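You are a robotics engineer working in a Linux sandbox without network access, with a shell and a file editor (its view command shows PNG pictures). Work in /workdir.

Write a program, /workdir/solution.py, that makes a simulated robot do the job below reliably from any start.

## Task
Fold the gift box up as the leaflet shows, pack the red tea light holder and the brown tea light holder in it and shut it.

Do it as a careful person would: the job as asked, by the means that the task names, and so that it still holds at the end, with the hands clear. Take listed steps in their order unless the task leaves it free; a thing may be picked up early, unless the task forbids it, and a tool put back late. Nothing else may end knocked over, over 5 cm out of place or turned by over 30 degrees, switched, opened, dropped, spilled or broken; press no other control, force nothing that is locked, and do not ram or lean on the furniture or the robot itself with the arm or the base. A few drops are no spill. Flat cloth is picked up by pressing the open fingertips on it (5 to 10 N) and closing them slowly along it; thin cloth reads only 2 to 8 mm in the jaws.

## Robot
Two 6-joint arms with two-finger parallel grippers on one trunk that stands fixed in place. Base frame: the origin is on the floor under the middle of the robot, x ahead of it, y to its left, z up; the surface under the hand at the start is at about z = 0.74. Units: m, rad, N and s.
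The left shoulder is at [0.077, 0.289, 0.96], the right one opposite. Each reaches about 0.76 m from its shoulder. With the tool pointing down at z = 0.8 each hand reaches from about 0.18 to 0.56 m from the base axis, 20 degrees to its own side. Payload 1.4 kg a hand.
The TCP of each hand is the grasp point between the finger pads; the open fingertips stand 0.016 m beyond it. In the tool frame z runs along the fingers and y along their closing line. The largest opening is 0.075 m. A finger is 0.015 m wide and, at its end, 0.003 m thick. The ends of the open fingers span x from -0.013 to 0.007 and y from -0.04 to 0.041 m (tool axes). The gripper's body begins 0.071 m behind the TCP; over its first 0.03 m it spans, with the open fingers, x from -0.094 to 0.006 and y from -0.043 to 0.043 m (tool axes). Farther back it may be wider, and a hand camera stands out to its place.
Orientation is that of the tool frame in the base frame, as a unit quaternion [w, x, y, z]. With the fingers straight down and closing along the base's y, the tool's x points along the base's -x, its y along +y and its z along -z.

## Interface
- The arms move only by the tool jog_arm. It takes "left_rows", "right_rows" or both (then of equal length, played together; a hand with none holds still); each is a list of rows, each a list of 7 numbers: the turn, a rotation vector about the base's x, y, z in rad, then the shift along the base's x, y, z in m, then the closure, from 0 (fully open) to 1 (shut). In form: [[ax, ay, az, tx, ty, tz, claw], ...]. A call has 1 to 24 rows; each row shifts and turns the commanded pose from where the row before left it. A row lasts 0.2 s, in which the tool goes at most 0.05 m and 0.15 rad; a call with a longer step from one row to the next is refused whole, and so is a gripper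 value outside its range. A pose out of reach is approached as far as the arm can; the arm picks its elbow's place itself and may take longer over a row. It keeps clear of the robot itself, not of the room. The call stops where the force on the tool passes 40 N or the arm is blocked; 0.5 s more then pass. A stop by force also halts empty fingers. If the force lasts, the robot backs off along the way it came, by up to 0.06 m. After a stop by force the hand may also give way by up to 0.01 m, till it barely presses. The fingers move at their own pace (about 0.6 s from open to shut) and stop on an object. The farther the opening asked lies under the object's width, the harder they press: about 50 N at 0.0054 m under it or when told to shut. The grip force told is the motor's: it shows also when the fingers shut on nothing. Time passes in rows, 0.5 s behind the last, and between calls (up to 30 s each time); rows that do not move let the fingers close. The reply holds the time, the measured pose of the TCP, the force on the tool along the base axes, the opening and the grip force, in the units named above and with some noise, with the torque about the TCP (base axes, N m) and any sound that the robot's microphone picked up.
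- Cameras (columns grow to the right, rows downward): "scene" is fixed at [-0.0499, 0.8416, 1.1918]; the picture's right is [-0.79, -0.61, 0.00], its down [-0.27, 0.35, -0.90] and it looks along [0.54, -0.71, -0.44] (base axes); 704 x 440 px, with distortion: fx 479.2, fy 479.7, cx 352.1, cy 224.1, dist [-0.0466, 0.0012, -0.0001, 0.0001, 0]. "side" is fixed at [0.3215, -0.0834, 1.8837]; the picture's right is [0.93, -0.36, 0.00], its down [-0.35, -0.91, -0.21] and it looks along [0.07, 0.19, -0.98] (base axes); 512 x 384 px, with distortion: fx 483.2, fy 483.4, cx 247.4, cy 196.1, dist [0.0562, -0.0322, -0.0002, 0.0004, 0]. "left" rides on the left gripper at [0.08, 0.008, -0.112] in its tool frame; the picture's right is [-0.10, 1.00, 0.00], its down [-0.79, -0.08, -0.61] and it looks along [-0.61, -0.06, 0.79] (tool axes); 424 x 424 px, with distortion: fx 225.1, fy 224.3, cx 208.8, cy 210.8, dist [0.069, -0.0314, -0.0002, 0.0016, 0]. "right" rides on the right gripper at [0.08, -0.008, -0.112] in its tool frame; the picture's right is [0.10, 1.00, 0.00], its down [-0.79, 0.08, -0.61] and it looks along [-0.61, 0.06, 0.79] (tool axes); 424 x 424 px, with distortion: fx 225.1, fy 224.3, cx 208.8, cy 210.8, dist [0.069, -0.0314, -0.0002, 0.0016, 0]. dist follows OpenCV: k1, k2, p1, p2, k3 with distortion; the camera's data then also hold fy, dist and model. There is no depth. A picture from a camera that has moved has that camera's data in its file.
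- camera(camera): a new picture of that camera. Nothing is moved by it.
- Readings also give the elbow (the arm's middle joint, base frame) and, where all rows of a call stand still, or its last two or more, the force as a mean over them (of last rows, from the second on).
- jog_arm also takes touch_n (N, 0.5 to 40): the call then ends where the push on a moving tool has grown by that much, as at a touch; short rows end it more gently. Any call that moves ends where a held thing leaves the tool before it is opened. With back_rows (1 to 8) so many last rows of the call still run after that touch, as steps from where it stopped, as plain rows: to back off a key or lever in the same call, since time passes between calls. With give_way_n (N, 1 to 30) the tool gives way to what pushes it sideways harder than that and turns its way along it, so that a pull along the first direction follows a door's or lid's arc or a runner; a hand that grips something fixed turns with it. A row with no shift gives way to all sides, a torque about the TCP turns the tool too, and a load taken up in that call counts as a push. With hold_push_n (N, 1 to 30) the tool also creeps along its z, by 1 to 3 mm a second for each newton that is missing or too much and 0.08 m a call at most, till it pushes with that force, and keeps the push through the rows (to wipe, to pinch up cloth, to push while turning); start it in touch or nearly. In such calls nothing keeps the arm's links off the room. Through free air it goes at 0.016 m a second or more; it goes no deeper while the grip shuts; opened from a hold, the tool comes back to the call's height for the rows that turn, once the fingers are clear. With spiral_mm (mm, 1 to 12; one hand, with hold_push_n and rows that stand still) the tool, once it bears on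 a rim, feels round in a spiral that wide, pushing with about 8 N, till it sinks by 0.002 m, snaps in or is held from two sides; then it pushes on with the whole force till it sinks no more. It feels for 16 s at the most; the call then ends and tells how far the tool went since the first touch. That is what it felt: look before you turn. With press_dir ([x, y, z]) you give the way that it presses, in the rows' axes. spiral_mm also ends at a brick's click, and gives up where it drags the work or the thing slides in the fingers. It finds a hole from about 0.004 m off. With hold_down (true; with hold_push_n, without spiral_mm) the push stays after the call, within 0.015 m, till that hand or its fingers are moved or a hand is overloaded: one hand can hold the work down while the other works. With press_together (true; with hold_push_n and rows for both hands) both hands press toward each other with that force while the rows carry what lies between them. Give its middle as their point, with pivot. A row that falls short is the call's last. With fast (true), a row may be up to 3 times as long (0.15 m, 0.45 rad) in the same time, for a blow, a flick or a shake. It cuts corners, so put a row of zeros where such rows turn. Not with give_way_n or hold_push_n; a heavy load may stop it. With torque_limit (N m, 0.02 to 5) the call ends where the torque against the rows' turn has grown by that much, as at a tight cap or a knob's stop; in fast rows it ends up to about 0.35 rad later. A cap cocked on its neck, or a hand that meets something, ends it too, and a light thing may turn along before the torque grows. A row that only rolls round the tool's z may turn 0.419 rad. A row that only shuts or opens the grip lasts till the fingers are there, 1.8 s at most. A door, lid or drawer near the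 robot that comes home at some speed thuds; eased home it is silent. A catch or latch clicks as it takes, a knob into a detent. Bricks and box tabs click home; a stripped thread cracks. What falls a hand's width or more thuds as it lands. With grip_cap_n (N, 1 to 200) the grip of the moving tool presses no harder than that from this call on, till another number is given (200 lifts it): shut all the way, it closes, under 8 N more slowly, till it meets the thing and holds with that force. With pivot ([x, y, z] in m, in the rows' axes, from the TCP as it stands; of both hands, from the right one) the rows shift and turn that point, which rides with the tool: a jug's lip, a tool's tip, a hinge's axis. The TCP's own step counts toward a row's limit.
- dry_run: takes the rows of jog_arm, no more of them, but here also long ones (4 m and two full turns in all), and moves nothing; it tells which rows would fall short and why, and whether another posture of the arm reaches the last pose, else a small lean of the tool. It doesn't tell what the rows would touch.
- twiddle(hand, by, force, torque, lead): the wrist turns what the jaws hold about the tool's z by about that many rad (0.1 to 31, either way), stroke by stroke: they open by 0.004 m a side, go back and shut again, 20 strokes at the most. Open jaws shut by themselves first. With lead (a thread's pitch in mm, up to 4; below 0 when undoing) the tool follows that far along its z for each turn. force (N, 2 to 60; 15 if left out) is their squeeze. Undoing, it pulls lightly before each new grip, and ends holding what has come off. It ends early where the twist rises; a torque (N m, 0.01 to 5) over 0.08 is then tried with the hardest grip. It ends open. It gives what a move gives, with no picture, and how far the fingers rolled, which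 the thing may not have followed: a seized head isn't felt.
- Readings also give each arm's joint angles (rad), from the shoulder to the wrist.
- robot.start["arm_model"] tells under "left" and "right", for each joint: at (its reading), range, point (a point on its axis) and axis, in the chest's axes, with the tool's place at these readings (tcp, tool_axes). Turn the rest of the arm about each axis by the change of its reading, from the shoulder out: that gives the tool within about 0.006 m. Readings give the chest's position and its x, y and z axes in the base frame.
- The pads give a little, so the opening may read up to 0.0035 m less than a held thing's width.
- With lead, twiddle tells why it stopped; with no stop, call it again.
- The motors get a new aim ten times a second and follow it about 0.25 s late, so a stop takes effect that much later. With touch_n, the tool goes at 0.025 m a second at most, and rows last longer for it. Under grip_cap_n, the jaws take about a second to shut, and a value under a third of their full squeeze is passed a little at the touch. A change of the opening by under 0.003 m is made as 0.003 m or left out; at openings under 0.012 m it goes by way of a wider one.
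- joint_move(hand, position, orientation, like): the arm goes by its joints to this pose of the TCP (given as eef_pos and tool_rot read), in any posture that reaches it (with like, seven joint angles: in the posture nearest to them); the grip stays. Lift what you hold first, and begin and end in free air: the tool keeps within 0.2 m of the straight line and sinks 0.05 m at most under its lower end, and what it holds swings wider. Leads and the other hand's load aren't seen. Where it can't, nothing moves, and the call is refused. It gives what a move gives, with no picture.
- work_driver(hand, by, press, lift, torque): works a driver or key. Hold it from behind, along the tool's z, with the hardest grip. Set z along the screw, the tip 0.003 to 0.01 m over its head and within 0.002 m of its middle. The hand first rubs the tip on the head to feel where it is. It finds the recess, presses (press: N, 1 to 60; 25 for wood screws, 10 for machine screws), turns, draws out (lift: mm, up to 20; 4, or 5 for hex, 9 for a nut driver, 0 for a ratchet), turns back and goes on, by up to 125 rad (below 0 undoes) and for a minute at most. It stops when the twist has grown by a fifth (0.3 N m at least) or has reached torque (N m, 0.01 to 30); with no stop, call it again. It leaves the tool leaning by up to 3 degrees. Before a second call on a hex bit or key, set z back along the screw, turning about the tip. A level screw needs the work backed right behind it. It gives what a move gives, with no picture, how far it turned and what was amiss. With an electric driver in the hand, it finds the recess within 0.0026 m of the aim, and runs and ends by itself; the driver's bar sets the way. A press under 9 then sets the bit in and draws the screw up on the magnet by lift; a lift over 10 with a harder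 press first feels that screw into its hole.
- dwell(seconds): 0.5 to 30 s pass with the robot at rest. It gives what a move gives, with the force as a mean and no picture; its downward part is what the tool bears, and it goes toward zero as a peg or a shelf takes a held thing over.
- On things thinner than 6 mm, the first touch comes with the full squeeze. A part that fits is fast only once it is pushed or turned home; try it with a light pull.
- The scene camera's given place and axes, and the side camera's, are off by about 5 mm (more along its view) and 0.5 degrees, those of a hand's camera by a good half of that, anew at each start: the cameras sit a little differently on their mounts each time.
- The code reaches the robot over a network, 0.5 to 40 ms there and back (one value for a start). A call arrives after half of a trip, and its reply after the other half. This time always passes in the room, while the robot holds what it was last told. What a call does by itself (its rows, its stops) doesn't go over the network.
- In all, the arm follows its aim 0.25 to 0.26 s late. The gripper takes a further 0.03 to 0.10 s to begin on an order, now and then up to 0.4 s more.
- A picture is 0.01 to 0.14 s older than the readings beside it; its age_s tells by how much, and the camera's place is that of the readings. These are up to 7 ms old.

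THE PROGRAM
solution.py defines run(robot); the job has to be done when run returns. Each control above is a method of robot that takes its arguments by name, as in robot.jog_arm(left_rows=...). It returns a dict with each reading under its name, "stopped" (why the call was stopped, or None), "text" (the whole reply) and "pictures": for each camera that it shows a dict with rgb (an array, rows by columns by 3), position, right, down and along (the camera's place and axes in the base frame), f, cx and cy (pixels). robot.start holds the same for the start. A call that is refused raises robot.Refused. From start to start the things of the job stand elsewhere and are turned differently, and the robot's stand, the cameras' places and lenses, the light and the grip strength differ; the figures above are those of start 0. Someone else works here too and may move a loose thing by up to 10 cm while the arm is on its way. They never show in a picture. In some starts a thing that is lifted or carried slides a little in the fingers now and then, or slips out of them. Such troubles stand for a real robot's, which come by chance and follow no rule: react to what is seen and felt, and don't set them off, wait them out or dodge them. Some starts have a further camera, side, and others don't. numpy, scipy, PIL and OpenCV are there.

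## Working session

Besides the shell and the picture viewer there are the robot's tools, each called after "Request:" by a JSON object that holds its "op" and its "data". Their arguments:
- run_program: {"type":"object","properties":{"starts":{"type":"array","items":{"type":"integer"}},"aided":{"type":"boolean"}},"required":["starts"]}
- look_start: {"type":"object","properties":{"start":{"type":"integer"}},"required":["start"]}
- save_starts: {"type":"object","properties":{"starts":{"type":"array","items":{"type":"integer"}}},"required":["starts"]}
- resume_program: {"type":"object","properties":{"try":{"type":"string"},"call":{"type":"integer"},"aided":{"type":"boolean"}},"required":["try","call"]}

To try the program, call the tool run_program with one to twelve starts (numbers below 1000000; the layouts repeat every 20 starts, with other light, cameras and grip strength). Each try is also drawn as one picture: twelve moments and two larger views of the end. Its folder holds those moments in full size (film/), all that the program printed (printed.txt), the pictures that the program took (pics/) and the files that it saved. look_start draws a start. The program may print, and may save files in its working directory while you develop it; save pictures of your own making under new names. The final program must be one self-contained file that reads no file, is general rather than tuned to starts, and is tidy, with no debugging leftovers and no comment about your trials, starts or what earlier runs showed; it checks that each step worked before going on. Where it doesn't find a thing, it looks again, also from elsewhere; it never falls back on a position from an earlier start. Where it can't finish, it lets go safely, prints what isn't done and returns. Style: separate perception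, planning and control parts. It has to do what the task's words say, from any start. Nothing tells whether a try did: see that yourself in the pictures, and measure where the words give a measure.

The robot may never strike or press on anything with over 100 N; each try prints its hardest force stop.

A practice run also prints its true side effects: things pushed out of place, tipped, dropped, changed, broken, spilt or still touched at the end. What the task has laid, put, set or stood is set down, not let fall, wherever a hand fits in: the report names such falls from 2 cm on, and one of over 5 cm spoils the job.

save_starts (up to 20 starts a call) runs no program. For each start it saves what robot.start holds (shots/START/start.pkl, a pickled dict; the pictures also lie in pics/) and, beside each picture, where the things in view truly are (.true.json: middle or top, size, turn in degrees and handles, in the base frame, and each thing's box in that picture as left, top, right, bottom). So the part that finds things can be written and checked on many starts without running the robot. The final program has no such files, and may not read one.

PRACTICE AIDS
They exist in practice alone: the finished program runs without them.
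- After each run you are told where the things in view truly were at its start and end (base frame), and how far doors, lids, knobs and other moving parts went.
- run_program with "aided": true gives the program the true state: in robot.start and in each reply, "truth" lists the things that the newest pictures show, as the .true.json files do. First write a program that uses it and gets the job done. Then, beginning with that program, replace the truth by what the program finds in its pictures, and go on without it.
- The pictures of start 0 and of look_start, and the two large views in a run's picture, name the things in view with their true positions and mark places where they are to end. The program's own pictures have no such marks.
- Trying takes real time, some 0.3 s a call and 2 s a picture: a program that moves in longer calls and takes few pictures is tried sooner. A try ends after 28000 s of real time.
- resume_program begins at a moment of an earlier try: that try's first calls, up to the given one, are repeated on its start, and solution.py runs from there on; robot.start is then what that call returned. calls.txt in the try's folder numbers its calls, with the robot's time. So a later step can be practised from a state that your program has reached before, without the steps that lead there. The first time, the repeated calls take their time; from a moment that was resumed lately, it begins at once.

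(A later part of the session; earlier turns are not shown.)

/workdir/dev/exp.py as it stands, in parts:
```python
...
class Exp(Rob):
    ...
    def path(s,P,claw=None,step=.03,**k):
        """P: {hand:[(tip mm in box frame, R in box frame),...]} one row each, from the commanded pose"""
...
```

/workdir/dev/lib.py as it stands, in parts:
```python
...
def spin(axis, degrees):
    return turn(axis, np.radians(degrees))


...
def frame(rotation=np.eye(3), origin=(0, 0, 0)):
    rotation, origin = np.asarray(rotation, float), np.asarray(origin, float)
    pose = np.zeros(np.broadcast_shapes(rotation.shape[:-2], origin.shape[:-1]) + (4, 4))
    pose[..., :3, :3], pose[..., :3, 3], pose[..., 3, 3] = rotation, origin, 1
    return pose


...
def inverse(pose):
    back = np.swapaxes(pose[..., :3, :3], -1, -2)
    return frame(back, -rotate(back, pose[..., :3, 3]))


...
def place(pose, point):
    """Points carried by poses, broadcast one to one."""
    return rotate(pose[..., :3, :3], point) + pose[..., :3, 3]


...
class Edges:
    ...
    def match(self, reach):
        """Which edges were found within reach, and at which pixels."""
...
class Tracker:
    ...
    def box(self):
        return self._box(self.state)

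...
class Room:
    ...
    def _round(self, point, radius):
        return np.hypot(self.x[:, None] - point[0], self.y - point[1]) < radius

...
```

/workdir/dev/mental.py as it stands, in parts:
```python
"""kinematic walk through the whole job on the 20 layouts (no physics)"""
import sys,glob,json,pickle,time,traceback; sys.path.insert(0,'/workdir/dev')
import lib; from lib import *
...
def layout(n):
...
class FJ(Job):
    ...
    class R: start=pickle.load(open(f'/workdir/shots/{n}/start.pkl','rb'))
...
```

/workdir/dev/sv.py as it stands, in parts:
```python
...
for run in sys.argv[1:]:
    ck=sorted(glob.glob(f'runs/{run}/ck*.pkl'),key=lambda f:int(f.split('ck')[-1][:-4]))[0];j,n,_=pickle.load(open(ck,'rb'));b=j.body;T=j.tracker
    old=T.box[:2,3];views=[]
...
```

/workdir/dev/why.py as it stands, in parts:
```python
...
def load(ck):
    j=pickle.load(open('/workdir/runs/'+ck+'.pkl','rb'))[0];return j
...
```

```bash
cd /workdir; tools/l 102_start108 P 60 | grep -v NEAR | cut -c1-190; sed -n '/^class Swing/,/^class Straddle/p' src/50_planning.py
```

```text
875 === MARK P t 2337 RB82 LB82 P66 (358, 250, 0, -1, 0)
875 plan left 0 Twist(name='far back ear', flip=1, pitch=-24, limit=140) [4 -105 1] | l [7 145 135 ] F[0 0 0] f6 w75 g0 |? RB82 LB82 P66?
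877 look r q0.72/0 j[-2 -1 -2] T=85(94) I=90(85) LF=82~(90?) RF=77(90) err [-17 9 0]
884 look l q0.70/0 j[1 1 0] T=85(94) I=90(85) LF=91~(90?) RF=77(90) err [-17 9 1]
888 grip | l [47 86 32] F[0 0 0] f5 w3 g12 | RB78 LB82? P66??
889 begun | l [47 71 32] F[0 1 0] f2 w3 g12 | RB98 LB82? P66??
890 turned 140 | l [61 50 32] F[-1 0 3] f3 w2 g11 | RB133 LB82? P66??
898 look l q0.86/0 j[-2 8 2] T=84(94) I=91(85) LF=68~(90) RB=80~(81) err [-14 9 1]
900 look l q0.85/0 j[0 1 -1] T=85(94) I=91(85) LF=78~(90?) RF=78(90) RB=81(81) err [-14 8 2]
900 slide left Pinch(name='near side', flip=-1, pitch=0, along=0) [348 65] 0 0 | l [13 37 144] F[0 0 0] f6 w75 g0 | RB81 LB82? P66??
902 look l q0.60/0 j[3 1 0] T=85(94) I=91(85) LF=63~(90) RF=78(90) err [-17 6 1]
912 look l q0.88/0 j[0 -1 -3] T=85(94) I=91(85) LF=75~(90) RF=78(90) err [-12 5 1]
912 plan left 0 Swing(flip=1, pitch=-12, along=30, roll=-42) [4 -22 1] | l [5 -20 130] F[0 0 0] f3 w75 g0 | RB81? LB81? P66?
915 look r q0.69/0 j[2 -1 0] T=86(94) I=91(85) LF=101~(90) RF=78(90) err [-12 6 1]
922 look l q0.84/0 j[-3 -1 5] T=86(94) I=91(85) LF=101~(90?) RF=78(90) err [-12 6 1]
928 lifted | l [-28 206 161] F[-1 0 2] f3 w2 g27 | B22 RB82 D35? LB82 P55?
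931 look l q0.87/0 j[0 -1 -1] T=86(94) I=91(85) B=11~(4) D=2(12) LF=89~(90?) RF=78(90) err [-12 7 1]
935 pushed | l [-31 31 174] F[0 1 0] f2 w75 g0 | B5 RB83 D31? LB82 P61??
940 look l q0.67/0 j[1 2 -5] T=86(94) I=91(85) B=39(5) D=3(31) LF=79~(90) RF=78(90) err [-11 5 2]
940 look l q0.81/0 j[0 1 -6] T=86(94) I=91(85) B=0(5) D=36~(31) LF=79~(90) RF=78(90) RW=92(97) err [-12 5 1]
940 look l q0.73/0 j[0 0 -6] T=87(94) I=92(85) B=24(5) D=2(31) LF=79~(90) RF=78(90) err [-11 6 1]
940 plan left 0 Twist(name='far back ear', flip=1, pitch=-24, limit=140) [54 -105 1] | l [-15 51 231] F[0 0 0] f4 w75 g0 | B5 RB83 D31 LB82? P66?
943 look r q0.67/0 j[0 -1 2] T=87(94) I=92(85) B=0(5) D=34~(31?) LF=85~(90) R=86(90) RF=80(90) err [-12 6 1]
949 look l q0.90/0 j[-1 1 1] T=87(94) I=92(85) B=1(5) D=36(31) LF=90~(90?) RF=81(90) RW=92(97) err [-11 6 1]
953 grip | l [46 85 30] F[0 0 1] f6 w2 g40 | B5 RB80 D31 LB82 P66??
954 begun | l [47 71 31] F[0 0 1] f1 w2 g18 | B5 RB86 D31 LB82? P66??
955 turned 140 | l [59 47 31] F[0 1 2] f7 w2 g18 | B5 RB125 D31 LB82? P66??
963 look l q0.75/0 j[-15 26 1] T=88(94) I=91(85) B=1(5) D=36(31) LF=73~(90?) RF=80(90) RB=74~(74) RW=92(97) err [-9 5 1]
965 look l q0.86/0 j[1 -2 -1] T=88(94) I=91(85) B=1(5) D=35(31) P=62(66) LF=72~(90?) RF=75~(90) RB=76(74) RW=92(97) err [-10 5 1]
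965 slide left Pinch(name='near side', flip=-1, pitch=0, along=0) [330 65] 15 0 | l [50 63 150] F[0 0 0] f4 w75 g0 |? B5 RB74 D31 LB82? P66?
967 look l q0.76/0 j[2 2 0] T=88(94) I=90(85) B=1(5) D=35(31) LF=74~(90) RF=75(90) err [-12 4 1]
974 look l q0.85/0 j[-2 2 -2] T=89(94) I=90(85) B=1(6) D=35(31) LF=74~(90) R=86(90) RF=76(90) err [-12 3 1]
974 plan left 0 Twist(name='far back ear', flip=1, pitch=0, limit=(152)) [54 -105 1] | l [-32 -30 129] F[0 0 0] f8 w75 g0 | B6 RB74 D31? LB82 P66?
976 look r q0.88/0 j[1 -4 0] T=90(94) I=89(85) B=1(6) LF=97~(90) R=86(90) RF=76(90) err [-13 6 1]
981 look l q0.87/0 j[-1 0 2] T=90(94) I=89(85) B=1(6) D=36(31) P=62(66) LF=97~(90?) RF=76(90) RW=92(97) err [-13 6 1]
985 grip | l [48 89 30] F[0 0 2] f7 w4 g0 | B6 RB75 D31 LB82 P66??
986 begun | l [46 70 30] F[0 1 2] f1 w2 g18 | B6 RB101 D31 LB82 P66??
987 turned 152 | l [66 42 29] F[0 1 3] f5 w2 g18 | B6 RB144 D31 LB82? P66??
995 look l q0.82/0 j[-3 16 0] T=89(94) I=89(85) B=2(6) D=36(30) P=62(66) LF=70~(90?) R=86(90) RB=80~(84) RW=92(97) err [-11 4 1]
997 look l q0.79/0 j[-3 -1 0] T=90(94) I=89(85) B=2(6) D=36(30) P=61(66) LF=71~(90?) R=86(90) RB=82(84) RW=92(97) err [-10 5 1]
997 slide left Pinch(name='near side', flip=-1, pitch=0, along=0) [330 32] 0 0 | l [5 57 148] F[0 0 0] f5 w75 g0 |? B6 RB84 D30 LB82 P66?
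999 look l q0.78/0 j[3 1 0] T=90(94) B=2(6) D=36(30) LF=68~(90) R=86(90) RF=76(90) err [-11 4 1]
1006 look l q0.90/0 j[0 -2 -2] B=2(6) D=36(30) LF=74~(90) R=86(90) RF=76(90) RW=92(97) err [-11 4 1]
1006 slide left Pinch(name='near side', flip=-1, pitch=0, along=0) [330 32] -0 0 | l [6 -20 132] F[0 0 0] f3 w74 g0 | B6 RB84 D30 LB82? P66?
1008 look l q0.76/0 j[1 0 1] B=2(6) D=36(30) LF=72~(90) R=86(90) RF=76(90) err [-11 3 1]
1016 look l q0.89/0 j[2 -1 0] B=2(6) D=36(30) LF=74~(90) R=86(90) RF=76(90) RW=92(97) err [-10 3 1]
1016 slide left Pinch(name='near side', flip=-1, pitch=0, along=0) [348 32] 0 0 | l [9 -20 134] F[0 0 0] f8 w75 g0 | B6 RB84 D30 LB82? P66?
1018 look l q0.80/0 j[1 0 0] B=2(6) D=36(30) LF=99~(90) R=86(90) RF=76(90) err [-11 3 1]
1026 look l q0.89/0 j[1 1 0] B=2(6) D=36(30) LF=75~(90) R=86(90) RF=77(90) RW=92(97) err [-10 4 1]
1026 plan left 0 Swing(flip=1, pitch=-12, along=30, roll=-42) [4 -22 1] | l [7 -17 135] F[0 0 0] f6 w75 g0 | B6 RB84 D30 LB82? P66?
1029 look r q0.69/0 j[0 -1 0] B=2(6) LF=99~(90) R=86(90) RF=77(90) err [-10 6 1]
1034 look l q0.58/0 j[0 -2 1] B=2(6) D=36(30) P=61(66) LF=99~(90?) R=86(90) RF=77(90) err [-11 6 1]
1039 pushed | l [-30 33 172] F[0 0 0] f2 w75 g0 | B4 RB84 D33? LB82 P66??
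1046 look l q0.76/0 j[2 1 -1] B=33(4) D=1(33) P=61(66) LF=78~(90?) R=85(90) err [-14 5 2]
1046 look l q0.87/0 j[-3 1 -3] D=36~(33) P=61(66) LF=78~(90?) RW=92(97) err [-11 4 1]
1046 look l q0.87/0 j[-2 1 -3] B=2(4) P=61(66) LF=78~(90?) RW=93(97) err [-11 5 1]
1046 plan left 0 Swing(flip=1, pitch=-12, along=30, roll=-42) [4 -22 1] | l [-17 51 234] F[0 0 0] f10 w75 g0 |? B4 RB84 D33 LB82 P66?
1049 look r q0.73/0 j[0 -1 0] D=36~(33?) LF=101~(90) RF=78(90) err [-11 6 1]
1054 look l q0.72/0 j[3 0 2] D=36(33) P=61(66) LF=101~(90) RF=78(90) err [-12 6 1]
1059 pushed | l [-31 33 172] F[0 0 0] f5 w75 g0 | B3 RB84 D35? LB82? P66?
class Swing:
    """The jaws lift the lid by its flap until a gap stays under it; one finger then pushes it upright."""

    flip: int
    pitch: float
    along: float
    roll: float

    LIFT = 52.0

    def lifting(self, tracker, elevation, opening):
        give = min(elevation / 2.2, 14)
        site = BLANK.crease_frame(posed(tracker, back_wall=elevation - give, lid=give), "flap")
        flap = tracker.angle("flap") - give / 4
        x, z = polar(16, flap)
        return tip_aim(site, (x, self.along, z), attitude(self.flip, flap - 90, self.pitch), opening)

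    def pushing(self, site, start):
        """Aims from behind the lid's edge, under it and up; the site is the back wall's crease."""
        under = max(start - 8, 2.5)
        tips = [polar(240, under), polar(190, under + 1)] + [polar(174, a) for a in np.linspace(start + 10, 104, 8)]
        return [tip_aim(site, (x, self.along, z), attitude(self.flip, self.roll, self.pitch), OPEN, self.flip,
                        (-push, 0, 0)) for (x, z), push in zip(tips, np.linspace(0, 2, len(tips)))]


def swing_options(planner):
    tracker, options = planner.tracker, []
    site = BLANK.crease_frame(tracker.panel_poses(), "back wall")
    for choice in product((1, -1), (0, -12, 12, -24, 24), (0, -30, 30), (-42, -34)):
        swing = Swing(*choice)
        first = swing.lifting(tracker, 0, 26)
        aims = [first.backed(45), first, swing.lifting(tracker, swing.LIFT, 0), *swing.pushing(site, 14)[::3]]
        options.append(Option(swing, aims, abs(swing.pitch) / 100 + abs(swing.along) / 400 + (swing.roll + 42) / 60))
    return planner.rate_card_room(options, ["flap", "lid"])


LID_HINGE = np.array([0.0, 47.9])
LID_LENGTH = 152.5


@dataclass
class Straddle:
```

```bash
cd /workdir; python3 - <<'EOF'
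import glob,re,collections
res=[];lift=[]
for r in sorted(glob.glob('runs/09[5-9]_*')+glob.glob('runs/102_*')):
    L=open(r+'/out.txt').read().split('\n');name=None
    for i,l in enumerate(L):
        m=re.search(r"plan .*Twist\(name='(\w+) (\w+) ear'",l)
        if m: name={'near':'L','far':'R'}[m.group(1)]+m.group(2)[0].upper()
        if ' turned 1' in l and name and name[1]=='B':
            a=re.search(r'[| ]'+name+r'(\d+)',l)
            for l2 in L[i+1:i+6]:
                b=re.search(name+r'=(\d+)\S*\((\d+)',l2)
                if b and a: res.append((int(a.group(1)),int(b.group(2)),round(float(l.split()[2]))));break
        if re.match(r'\d+ lifted',l) and re.search(r'[| ]D\d',l):
            g=lambda k:(re.search(r'[| ]'+k+r'(\d+)',l) or [0,'-'])[1]
            lift.append((int(g('B')) if g('B')!='-' else 0,g('D'),g('LB'),g('RB'),g('L'),g('R'),r.split('start')[1]))
d=collections.defaultdict(list)
for a,b,c in res: d[a].append(b)
print({k:(min(v),max(v),len(v)) for k,v in sorted(d.items())})
for x in sorted(lift)[:14]+sorted(lift)[14::6]: print('B%s D%s LB%s RB%s L%s R%s #%s'%x,end=' | ')
EOF
```

```text
{103: (51, 51, 3), 104: (51, 52, 11), 105: (52, 52, 1), 125: (74, 74, 1), 126: (74, 74, 1), 127: (75, 75, 1), 130: (77, 77, 1), 132: (79, 79, 1), 133: (79, 81, 2), 137: (83, 83, 1), 138: (82, 83, 10), 139: (83, 83, 51), 140: (83, 84, 39), 141: (84, 84, 2), 144: (84, 84, 1), 147: (84, 84, 1), 148: (88, 88, 1), 149: (87, 89, 2)}
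B0 D14 LB83 RB85 L89 R89 #65 | B0 D14 LB84 RB84 L89 R89 #97 | B0 D14 LB85 RB85 L89 R89 #60 | B0 D14 LB85 RB85 L89 R90 #67 | B0 D15 LB82 RB87 L89 R90 #71 | B0 D15 LB85 RB84 L89 R89 #80 | B0 D16 LB84 RB84 L89 R89 #79 | B0 D17 LB84 RB84 L89 R89 #45 | B0 D17 LB85 RB85 L90 R90 #46 | B0 D18 LB82 RB82 L90 R85 #91 | B0 D19 LB84 RB84 L89 R89 #61 | B0 D19 LB84 RB84 L89 R89 #72 | B0 D20 LB84 RB84 L89 R89 #49 | B0 D20 LB84 RB84 L89 R89 #51 | B0 D20 LB84 RB84 L89 R89 #81 | B0 D26 LB83 RB83 L89 R89 #124 | B0 D27 LB83 RB83 L90 R90 #78 | B0 D28 LB84 RB84 L90 R90 #47 | B0 D31 LB83 RB83 L90 R90 #90 | B0 D52 LB71 RB79 L89 R90 #70 | 
```

```bash
cd /workdir; cat > /tmp/hs.py <<'EOF'
import sys,glob,re; sys.path.insert(0,'/workdir/dev')
from mental import layout
from harness import *
H_={k:[] for k in('head','band','collar','knob','foot')}
for r in sorted(glob.glob('/workdir/runs/09[5-9]_*')+glob.glob('/workdir/runs/102_*')):
    cks=sorted(glob.glob(r+'/ck*.pkl'),key=lambda f:int(re.search(r'ck(\d+)',f).group(1)))
    if len(cks)<7: continue
    n=int(r.split('start')[1])%20; box,hs,d,leaf=layout(n)
    if d is None: continue
    marks=[l for l in open(r+'/out.txt') if '=== MARK' in l]
    k=5;j=pickle.load(open(cks[k],'rb'))[0];R=j.room
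    x,y,_,yaw,_=eval(marks[k][marks[k].rindex('('):])
    M=j.tracker.box@inverse(frame(spin(Z,yaw),(x,y,741.5)))
    for k,v in dict(head=(335,-193),band=(225,-193),collar=(255,-288),knob=(355,-288),foot=(405,-408)).items():
        H_[k].append(int(R.heights[R._round(place(M,np.r_[d+v,740]),32)].max()))
for k,v in H_.items(): print(k,*sorted(v))
EOF
export OMP_NUM_THREADS=1 OPENBLAS_NUM_THREADS=1; python3 /tmp/hs.py 2>&1 | tail -5; tail -12 dev/mental.py
```

```text
head 60 60 60 60 60 60 70 70 70 70 70 70 70 70 70 70 70 70 70 70 70 70 80 80 80 80 80 80 80 80 80 80 80 80 80 80 80 80 80 80 80 90 90 90 90 90 90 90 100 100 110
band 50 50 50 50 50 50 50 60 60 60 60 60 60 60 60 60 60 60 60 60 60 60 60 60 60 60 60 60 70 70 70 70 70 70 70 80 80 80 90 90 90 90 100 100 110 110 110 110 110 120 120
collar 60 60 60 60 60 60 60 60 70 70 70 70 70 70 70 70 70 70 70 80 80 80 80 80 90 90 90 90 100 100 100 100 100 100 100 100 100 100 100 110 110 110 110 110 110 110 110 110 110 120 120
knob 20 20 20 20 20 20 20 20 20 20 20 20 20 20 20 20 20 20 20 20 20 30 30 30 30 30 30 30 30 30 30 30 30 30 30 40 40 40 40 40 40 40 40 40 40 40 40 40 40 40 50
foot 80 90 100 100 100 100 110 110 110 110 110 120 150 150 150 150 150 150 150 150 150 150 150 150 150 150 150 150 150 150 150 150 150 150 150 150 150 150 150 150 150 150 156 169 169 169 169 169 182 195 208
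        j=make(n);j.survey=lambda:0
        for tag,(_,step) in zip('- S S T E E E E R W W P B H H D x x'.split(),j.steps()): LOG.append(tag+':');step()
    except Unfinished as e: LOG.append('UNFINISHED '+str(e))
    except Exception: LOG.append(traceback.format_exc()[-500:])
    return f'{n} ({time.time()-t:.0f}s) '+' '.join(LOG[1:]).replace(': ',':')
if __name__=='__main__':
    if sys.argv[1]=='list':
        for n in range(20):
            b,h,d,l=layout(n);print(n,[x[:2] for x in h],d,[x[:2] for x in l])
    else:
        from multiprocessing import Pool
        for o in Pool(1).imap(walk,range(20) if sys.argv[1]=='all' else map(int,sys.argv[1:])): print(o,flush=True)
```

```bash
cd /workdir && ls && wc -l src/*.py
```

```text
dev
final_a.py
pics
runs
shots
solution.py
src
src_050
src_067
src_068
src_069
src_087
src_099
start0
tools
view
   219 src/10_geometry.py
   124 src/20_box.py
   545 src/30_tracker.py
   112 src/40_scene.py
   765 src/50_planning.py
   236 src/60_control.py
   711 src/70_job.py
  2712 total
```

```bash
cd /workdir && cat src/10_geometry.py
```

```text
"""Fold a mailer box from its flat blank, pack two tea light holders and shut it.

Lengths are in millimetres, forces in newtons and named angles in degrees; they are
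converted at the robot's interface.  The file has four parts: models, perception,
planning and control, followed by the steps of the job.
"""
import re
from contextlib import suppress
from copy import deepcopy
from dataclasses import dataclass, field, replace
from functools import partial
from itertools import product

import cv2
import numpy as np
from scipy.ndimage import binary_dilation, binary_opening, distance_transform_edt, map_coordinates
from scipy.spatial import cKDTree
from scipy.spatial.transform import Rotation


class Unfinished(Exception):
    """A step could not be completed; the text says which."""


# ======================================================================================
# Models: geometry, the arms and the box
# ======================================================================================

SIDES = ("left", "right")
PLATE_FRONT, PLATE_HEIGHTS = 152.0, (800.0, 861.0)
TABLE = 740.0
X, Y, Z = np.eye(3)


def unit(v):
    return v / np.maximum(np.linalg.norm(v, axis=-1, keepdims=True), 1e-12)


def dot(a, b):
    return (a * b).sum(-1)


def turn(axis, radians):
    """Rotation matrices about one unit axis, for any array of angles."""
    a = np.asarray(radians, float)[..., None, None]
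    k = np.array([[0, -axis[2], axis[1]], [axis[2], 0, -axis[0]], [-axis[1], axis[0], 0]])
    return np.eye(3) + np.sin(a) * k + (1 - np.cos(a)) * (k @ k)


def spin(axis, degrees):
    return turn(axis, np.radians(degrees))


def rotation_vector(matrix):
    return Rotation.from_matrix(matrix).as_rotvec()


def rotate(matrix, v):
    return (matrix @ np.asarray(v, float)[..., None])[..., 0]


def frame(rotation=np.eye(3), origin=(0, 0, 0)):
    rotation, origin = np.asarray(rotation, float), np.asarray(origin, float)
    pose = np.zeros(np.broadcast_shapes(rotation.shape[:-2], origin.shape[:-1]) + (4, 4))
    pose[..., :3, :3], pose[..., :3, 3], pose[..., 3, 3] = rotation, origin, 1
    return pose


def pivot(rotation, point):
    """The motion that turns about a point."""
    return frame(rotation, point - rotate(rotation, point))


def inverse(pose):
    back = np.swapaxes(pose[..., :3, :3], -1, -2)
    return frame(back, -rotate(back, pose[..., :3, 3]))


def way_between(start, end):
    """The turn, as a rotation vector, and the shift that take one pose to another."""
    return np.r_[rotation_vector(end[:3, :3] @ start[:3, :3].T), end[:3, 3] - start[:3, 3]]


def blend(start, end, share):
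    """The pose that lies a share of the way from one pose to another."""
    way = share * way_between(start, end)
    return frame(Rotation.from_rotvec(way[:3]).as_matrix() @ start[:3, :3], start[:3, 3] + way[3:])


def place(pose, point):
    """Points carried by poses, broadcast one to one."""
    return rotate(pose[..., :3, :3], point) + pose[..., :3, 3]


def carry(pose, points):
    """A list of points carried by each of the poses."""
    return np.asarray(points, float) @ np.swapaxes(pose[..., :3, :3], -1, -2) + pose[..., None, :3, 3]


def polar(radius, degrees):
    a = np.radians(degrees)
    return np.array([radius * np.cos(a), radius * np.sin(a)])


# The hand in its tool frame.  The fingers' straight edge faces the camera (+x).
OPEN = 75.0
TIP_Z = 16.0
TIP_X = 5.4
CAMERA = np.array([80.0, 0.0, -112.0])
# Spheres round the hand: x, y, z, radius, whether it rides on a finger; mirrored in y.
HAND_SPHERES = [(0, 1, 11, 5, 1), (-3, 2, 0, 8, 1), (4, 5, -15, 9, 1), (3, 7, -35, 13, 1), (5, 23, -54, 12, 1),
                (-15, 4, -14, 8, 1), (-30, 10, -30, 11, 1), (-52, 10, -42, 11, 1), (-72, 14, -53, 11, 1),
                (-20, 16, -46, 12, 1), (-45, 24, -57, 13, 1), (-90, 20, -61, 14, 1),
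                (-3, 46, -92, 12, 0), (-91, 43, -84, 13, 0), (-46, 34, -111, 14, 0), (-42, 0, -158, 37, 0),
                (-46, 0, -170, 39, 0), (88, 0, -128, 22, 0), (23, 0, -130, 18, 0), (-99, 0, -114, 13, 0)]
WRIST_SPHERES = [(-71, 0, -7, 48), (-17, 0, -51, 50), (0, 0, -91, 57)]
FOREARM_SPHERES = [(14, 0, -64, 34), (-6, 0, -129, 43), (0, 0, -180, 45), (10, 0, -230, 45), (60, 0, -245, 45)]
UPPER_ARM_SPHERES = [(0, 0, -60, 46), (0, 0, -125, 44)]
_HAND = np.array(HAND_SPHERES + [(x, -y, z, r, f) for x, y, z, r, f in HAND_SPHERES if y], float)
SPHERE_RADII = np.r_[_HAND[:, 3], [s[3] for s in WRIST_SPHERES + FOREARM_SPHERES + UPPER_ARM_SPHERES]]
BULKY = (SPHERE_RADII > 12) | (SPHERE_RADII == 5)


def fingertip(finger, opening):
    """The inner tip corner of finger +1 or -1 (0: between the two) in the tool frame."""
    finger, opening = np.broadcast_arrays(finger, opening)
    return np.stack([np.full(opening.shape, TIP_X - 2), finger * opening / 2,
                     np.full(opening.shape, TIP_Z)], -1)


def hand_spheres(opening):
    spread = np.asarray(opening, float)[..., None, None] / 2
    return _HAND[:, :3] + spread * (np.sign(_HAND[:, 1]) * _HAND[:, 4])[:, None] * Y


class Arm:
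    """Kinematics and springiness of one arm; all methods take arrays of poses or joints."""

    JOINTS = [0, 1, 3, 4, 5, 6]
    STIFFNESS = np.array([80e3, 80e3, 80e3, 10e3, 10e3, 10e3])
    FLEX = 0.08     # what the links give unread, as a share of what the motors give

    def __init__(self, model, chest):
        points = 1000 * np.array(model["point"])[self.JOINTS]
        axes = unit(np.array(model["axis"])[self.JOINTS])
        axes_of_tool = Rotation.from_matrix(np.array(model["tool_axes"]).T).as_matrix()
        tool = frame(axes_of_tool, 1000 * np.array(model["tcp"]))
        for j, angle in enumerate(np.array(model["at"])[self.JOINTS]):
            back = pivot(turn(axes[j], -angle), points[j])
            points[j + 1:] = carry(back, points[j + 1:])
            axes[j + 1:] = axes[j + 1:] @ back[:3, :3].T
            tool = back @ tool
        shift = 1000 * np.array(chest)
        self.points, self.axes, self.tool = points + shift, axes, frame(origin=shift) @ tool
        self.limits = np.array(model["range"])[self.JOINTS]
        self.wrist = np.r_[self.points[5, 0], self.points[4, 1:]]

    def links(self, q):
        motions, motion = [], np.eye(4)
        for j in range(6):
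            motion = motion @ pivot(turn(self.axes[j], q[..., j]), self.points[j])
            motions.append(motion)
        return np.stack(motions, -3)

    def pose(self, q):
        return self.links(q)[..., 5, :, :] @ self.tool

    def joint_lines(self, q):
        links = self.links(q)
        return rotate(links[..., :3, :3], self.axes), place(links, self.points)

    def solve(self, pose):
        """Joint angles in the elbow-up posture; NaN where the pose is out of reach."""
        points, axes = self.points, self.axes
        motion = pose @ inverse(self.tool)
        reach = place(motion, self.wrist) - points[0]
        azimuth = np.arctan2(reach[..., 1], reach[..., 0])
        unswing = turn(Z, -azimuth)
        attitude = unswing @ motion[..., :3, :3]
        roll_axis = rotate(attitude, axes[5])
        bend = np.arccos(np.clip(roll_axis[..., 1] * axes[5, 1], -1, 1))
        bent = turn(axes[4], bend)
        v = rotate(bent, axes[5])
        pitch = np.arctan2(roll_axis[..., 0], roll_axis[..., 2]) - np.arctan2(v[..., 0], v[..., 2])
        pitched = turn(Y, pitch)
        rest = np.swapaxes(pitched @ bent, -1, -2) @ attitude
        roll = np.arctan2(rest[..., 0, 2], rest[..., 0, 0]) * axes[5, 1]
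        end = rotate(unswing, reach) + points[0] - rotate(pitched, self.wrist - points[3]) - points[1]
        upper, fore = points[2] - points[1], points[3] - points[2]
        a, b = np.hypot(upper[0], upper[2]), np.hypot(fore[0], fore[2])
        cosine = (end[..., 0] ** 2 + end[..., 2] ** 2 - a * a - b * b) / (2 * a * b)
        fold = np.arccos(np.where(abs(cosine) < 0.9999, cosine, np.nan))
        elbow = fold - np.arctan2(fore[0], fore[2])
        shoulder = np.arctan2(end[..., 0], end[..., 2]) - np.arctan2(b * np.sin(fold), a + b * np.cos(fold))
        wrist = (pitch - shoulder - elbow + np.pi) % (2 * np.pi) - np.pi
        return np.stack([azimuth * axes[0, 2], shoulder, elbow, wrist, bend, roll], -1)

    def margin(self, q):
        """Radians left to the nearest joint limit or to the stretched elbow."""
        room = np.minimum(q - self.limits[:, 0], self.limits[:, 1] - q).min(-1)
        return np.nan_to_num(np.minimum(room, q[..., 2] - 0.5), nan=-1.0)

    def leverage(self, q, point):
        """Joint torques per newton exerted at a point: one row for each joint."""
        axes, points = self.joint_lines(q)
        return np.cross(axes, np.asarray(point)[..., None, :] - points)

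    def lead(self, q, point, force):
        """How far the joints' aim has to run ahead for the hand to exert a force at a point."""
        return rotate(self.leverage(q, point), force) / self.STIFFNESS * (1 + self.FLEX)

    def spheres(self, q, opening):
        """Centres of the spheres that enclose the hand and the arm."""
        links = self.links(q)
        return np.concatenate([
            carry(links[..., 5, :, :] @ self.tool, hand_spheres(opening)),
            carry(links[..., 3, :, :], self.wrist + np.array(WRIST_SPHERES)[:, :3]),
            carry(links[..., 2, :, :], self.points[3] + np.array(FOREARM_SPHERES)[:, :3]),
            carry(links[..., 1, :, :], self.points[2] + np.array(UPPER_ARM_SPHERES)[:, :3])], -2)
```

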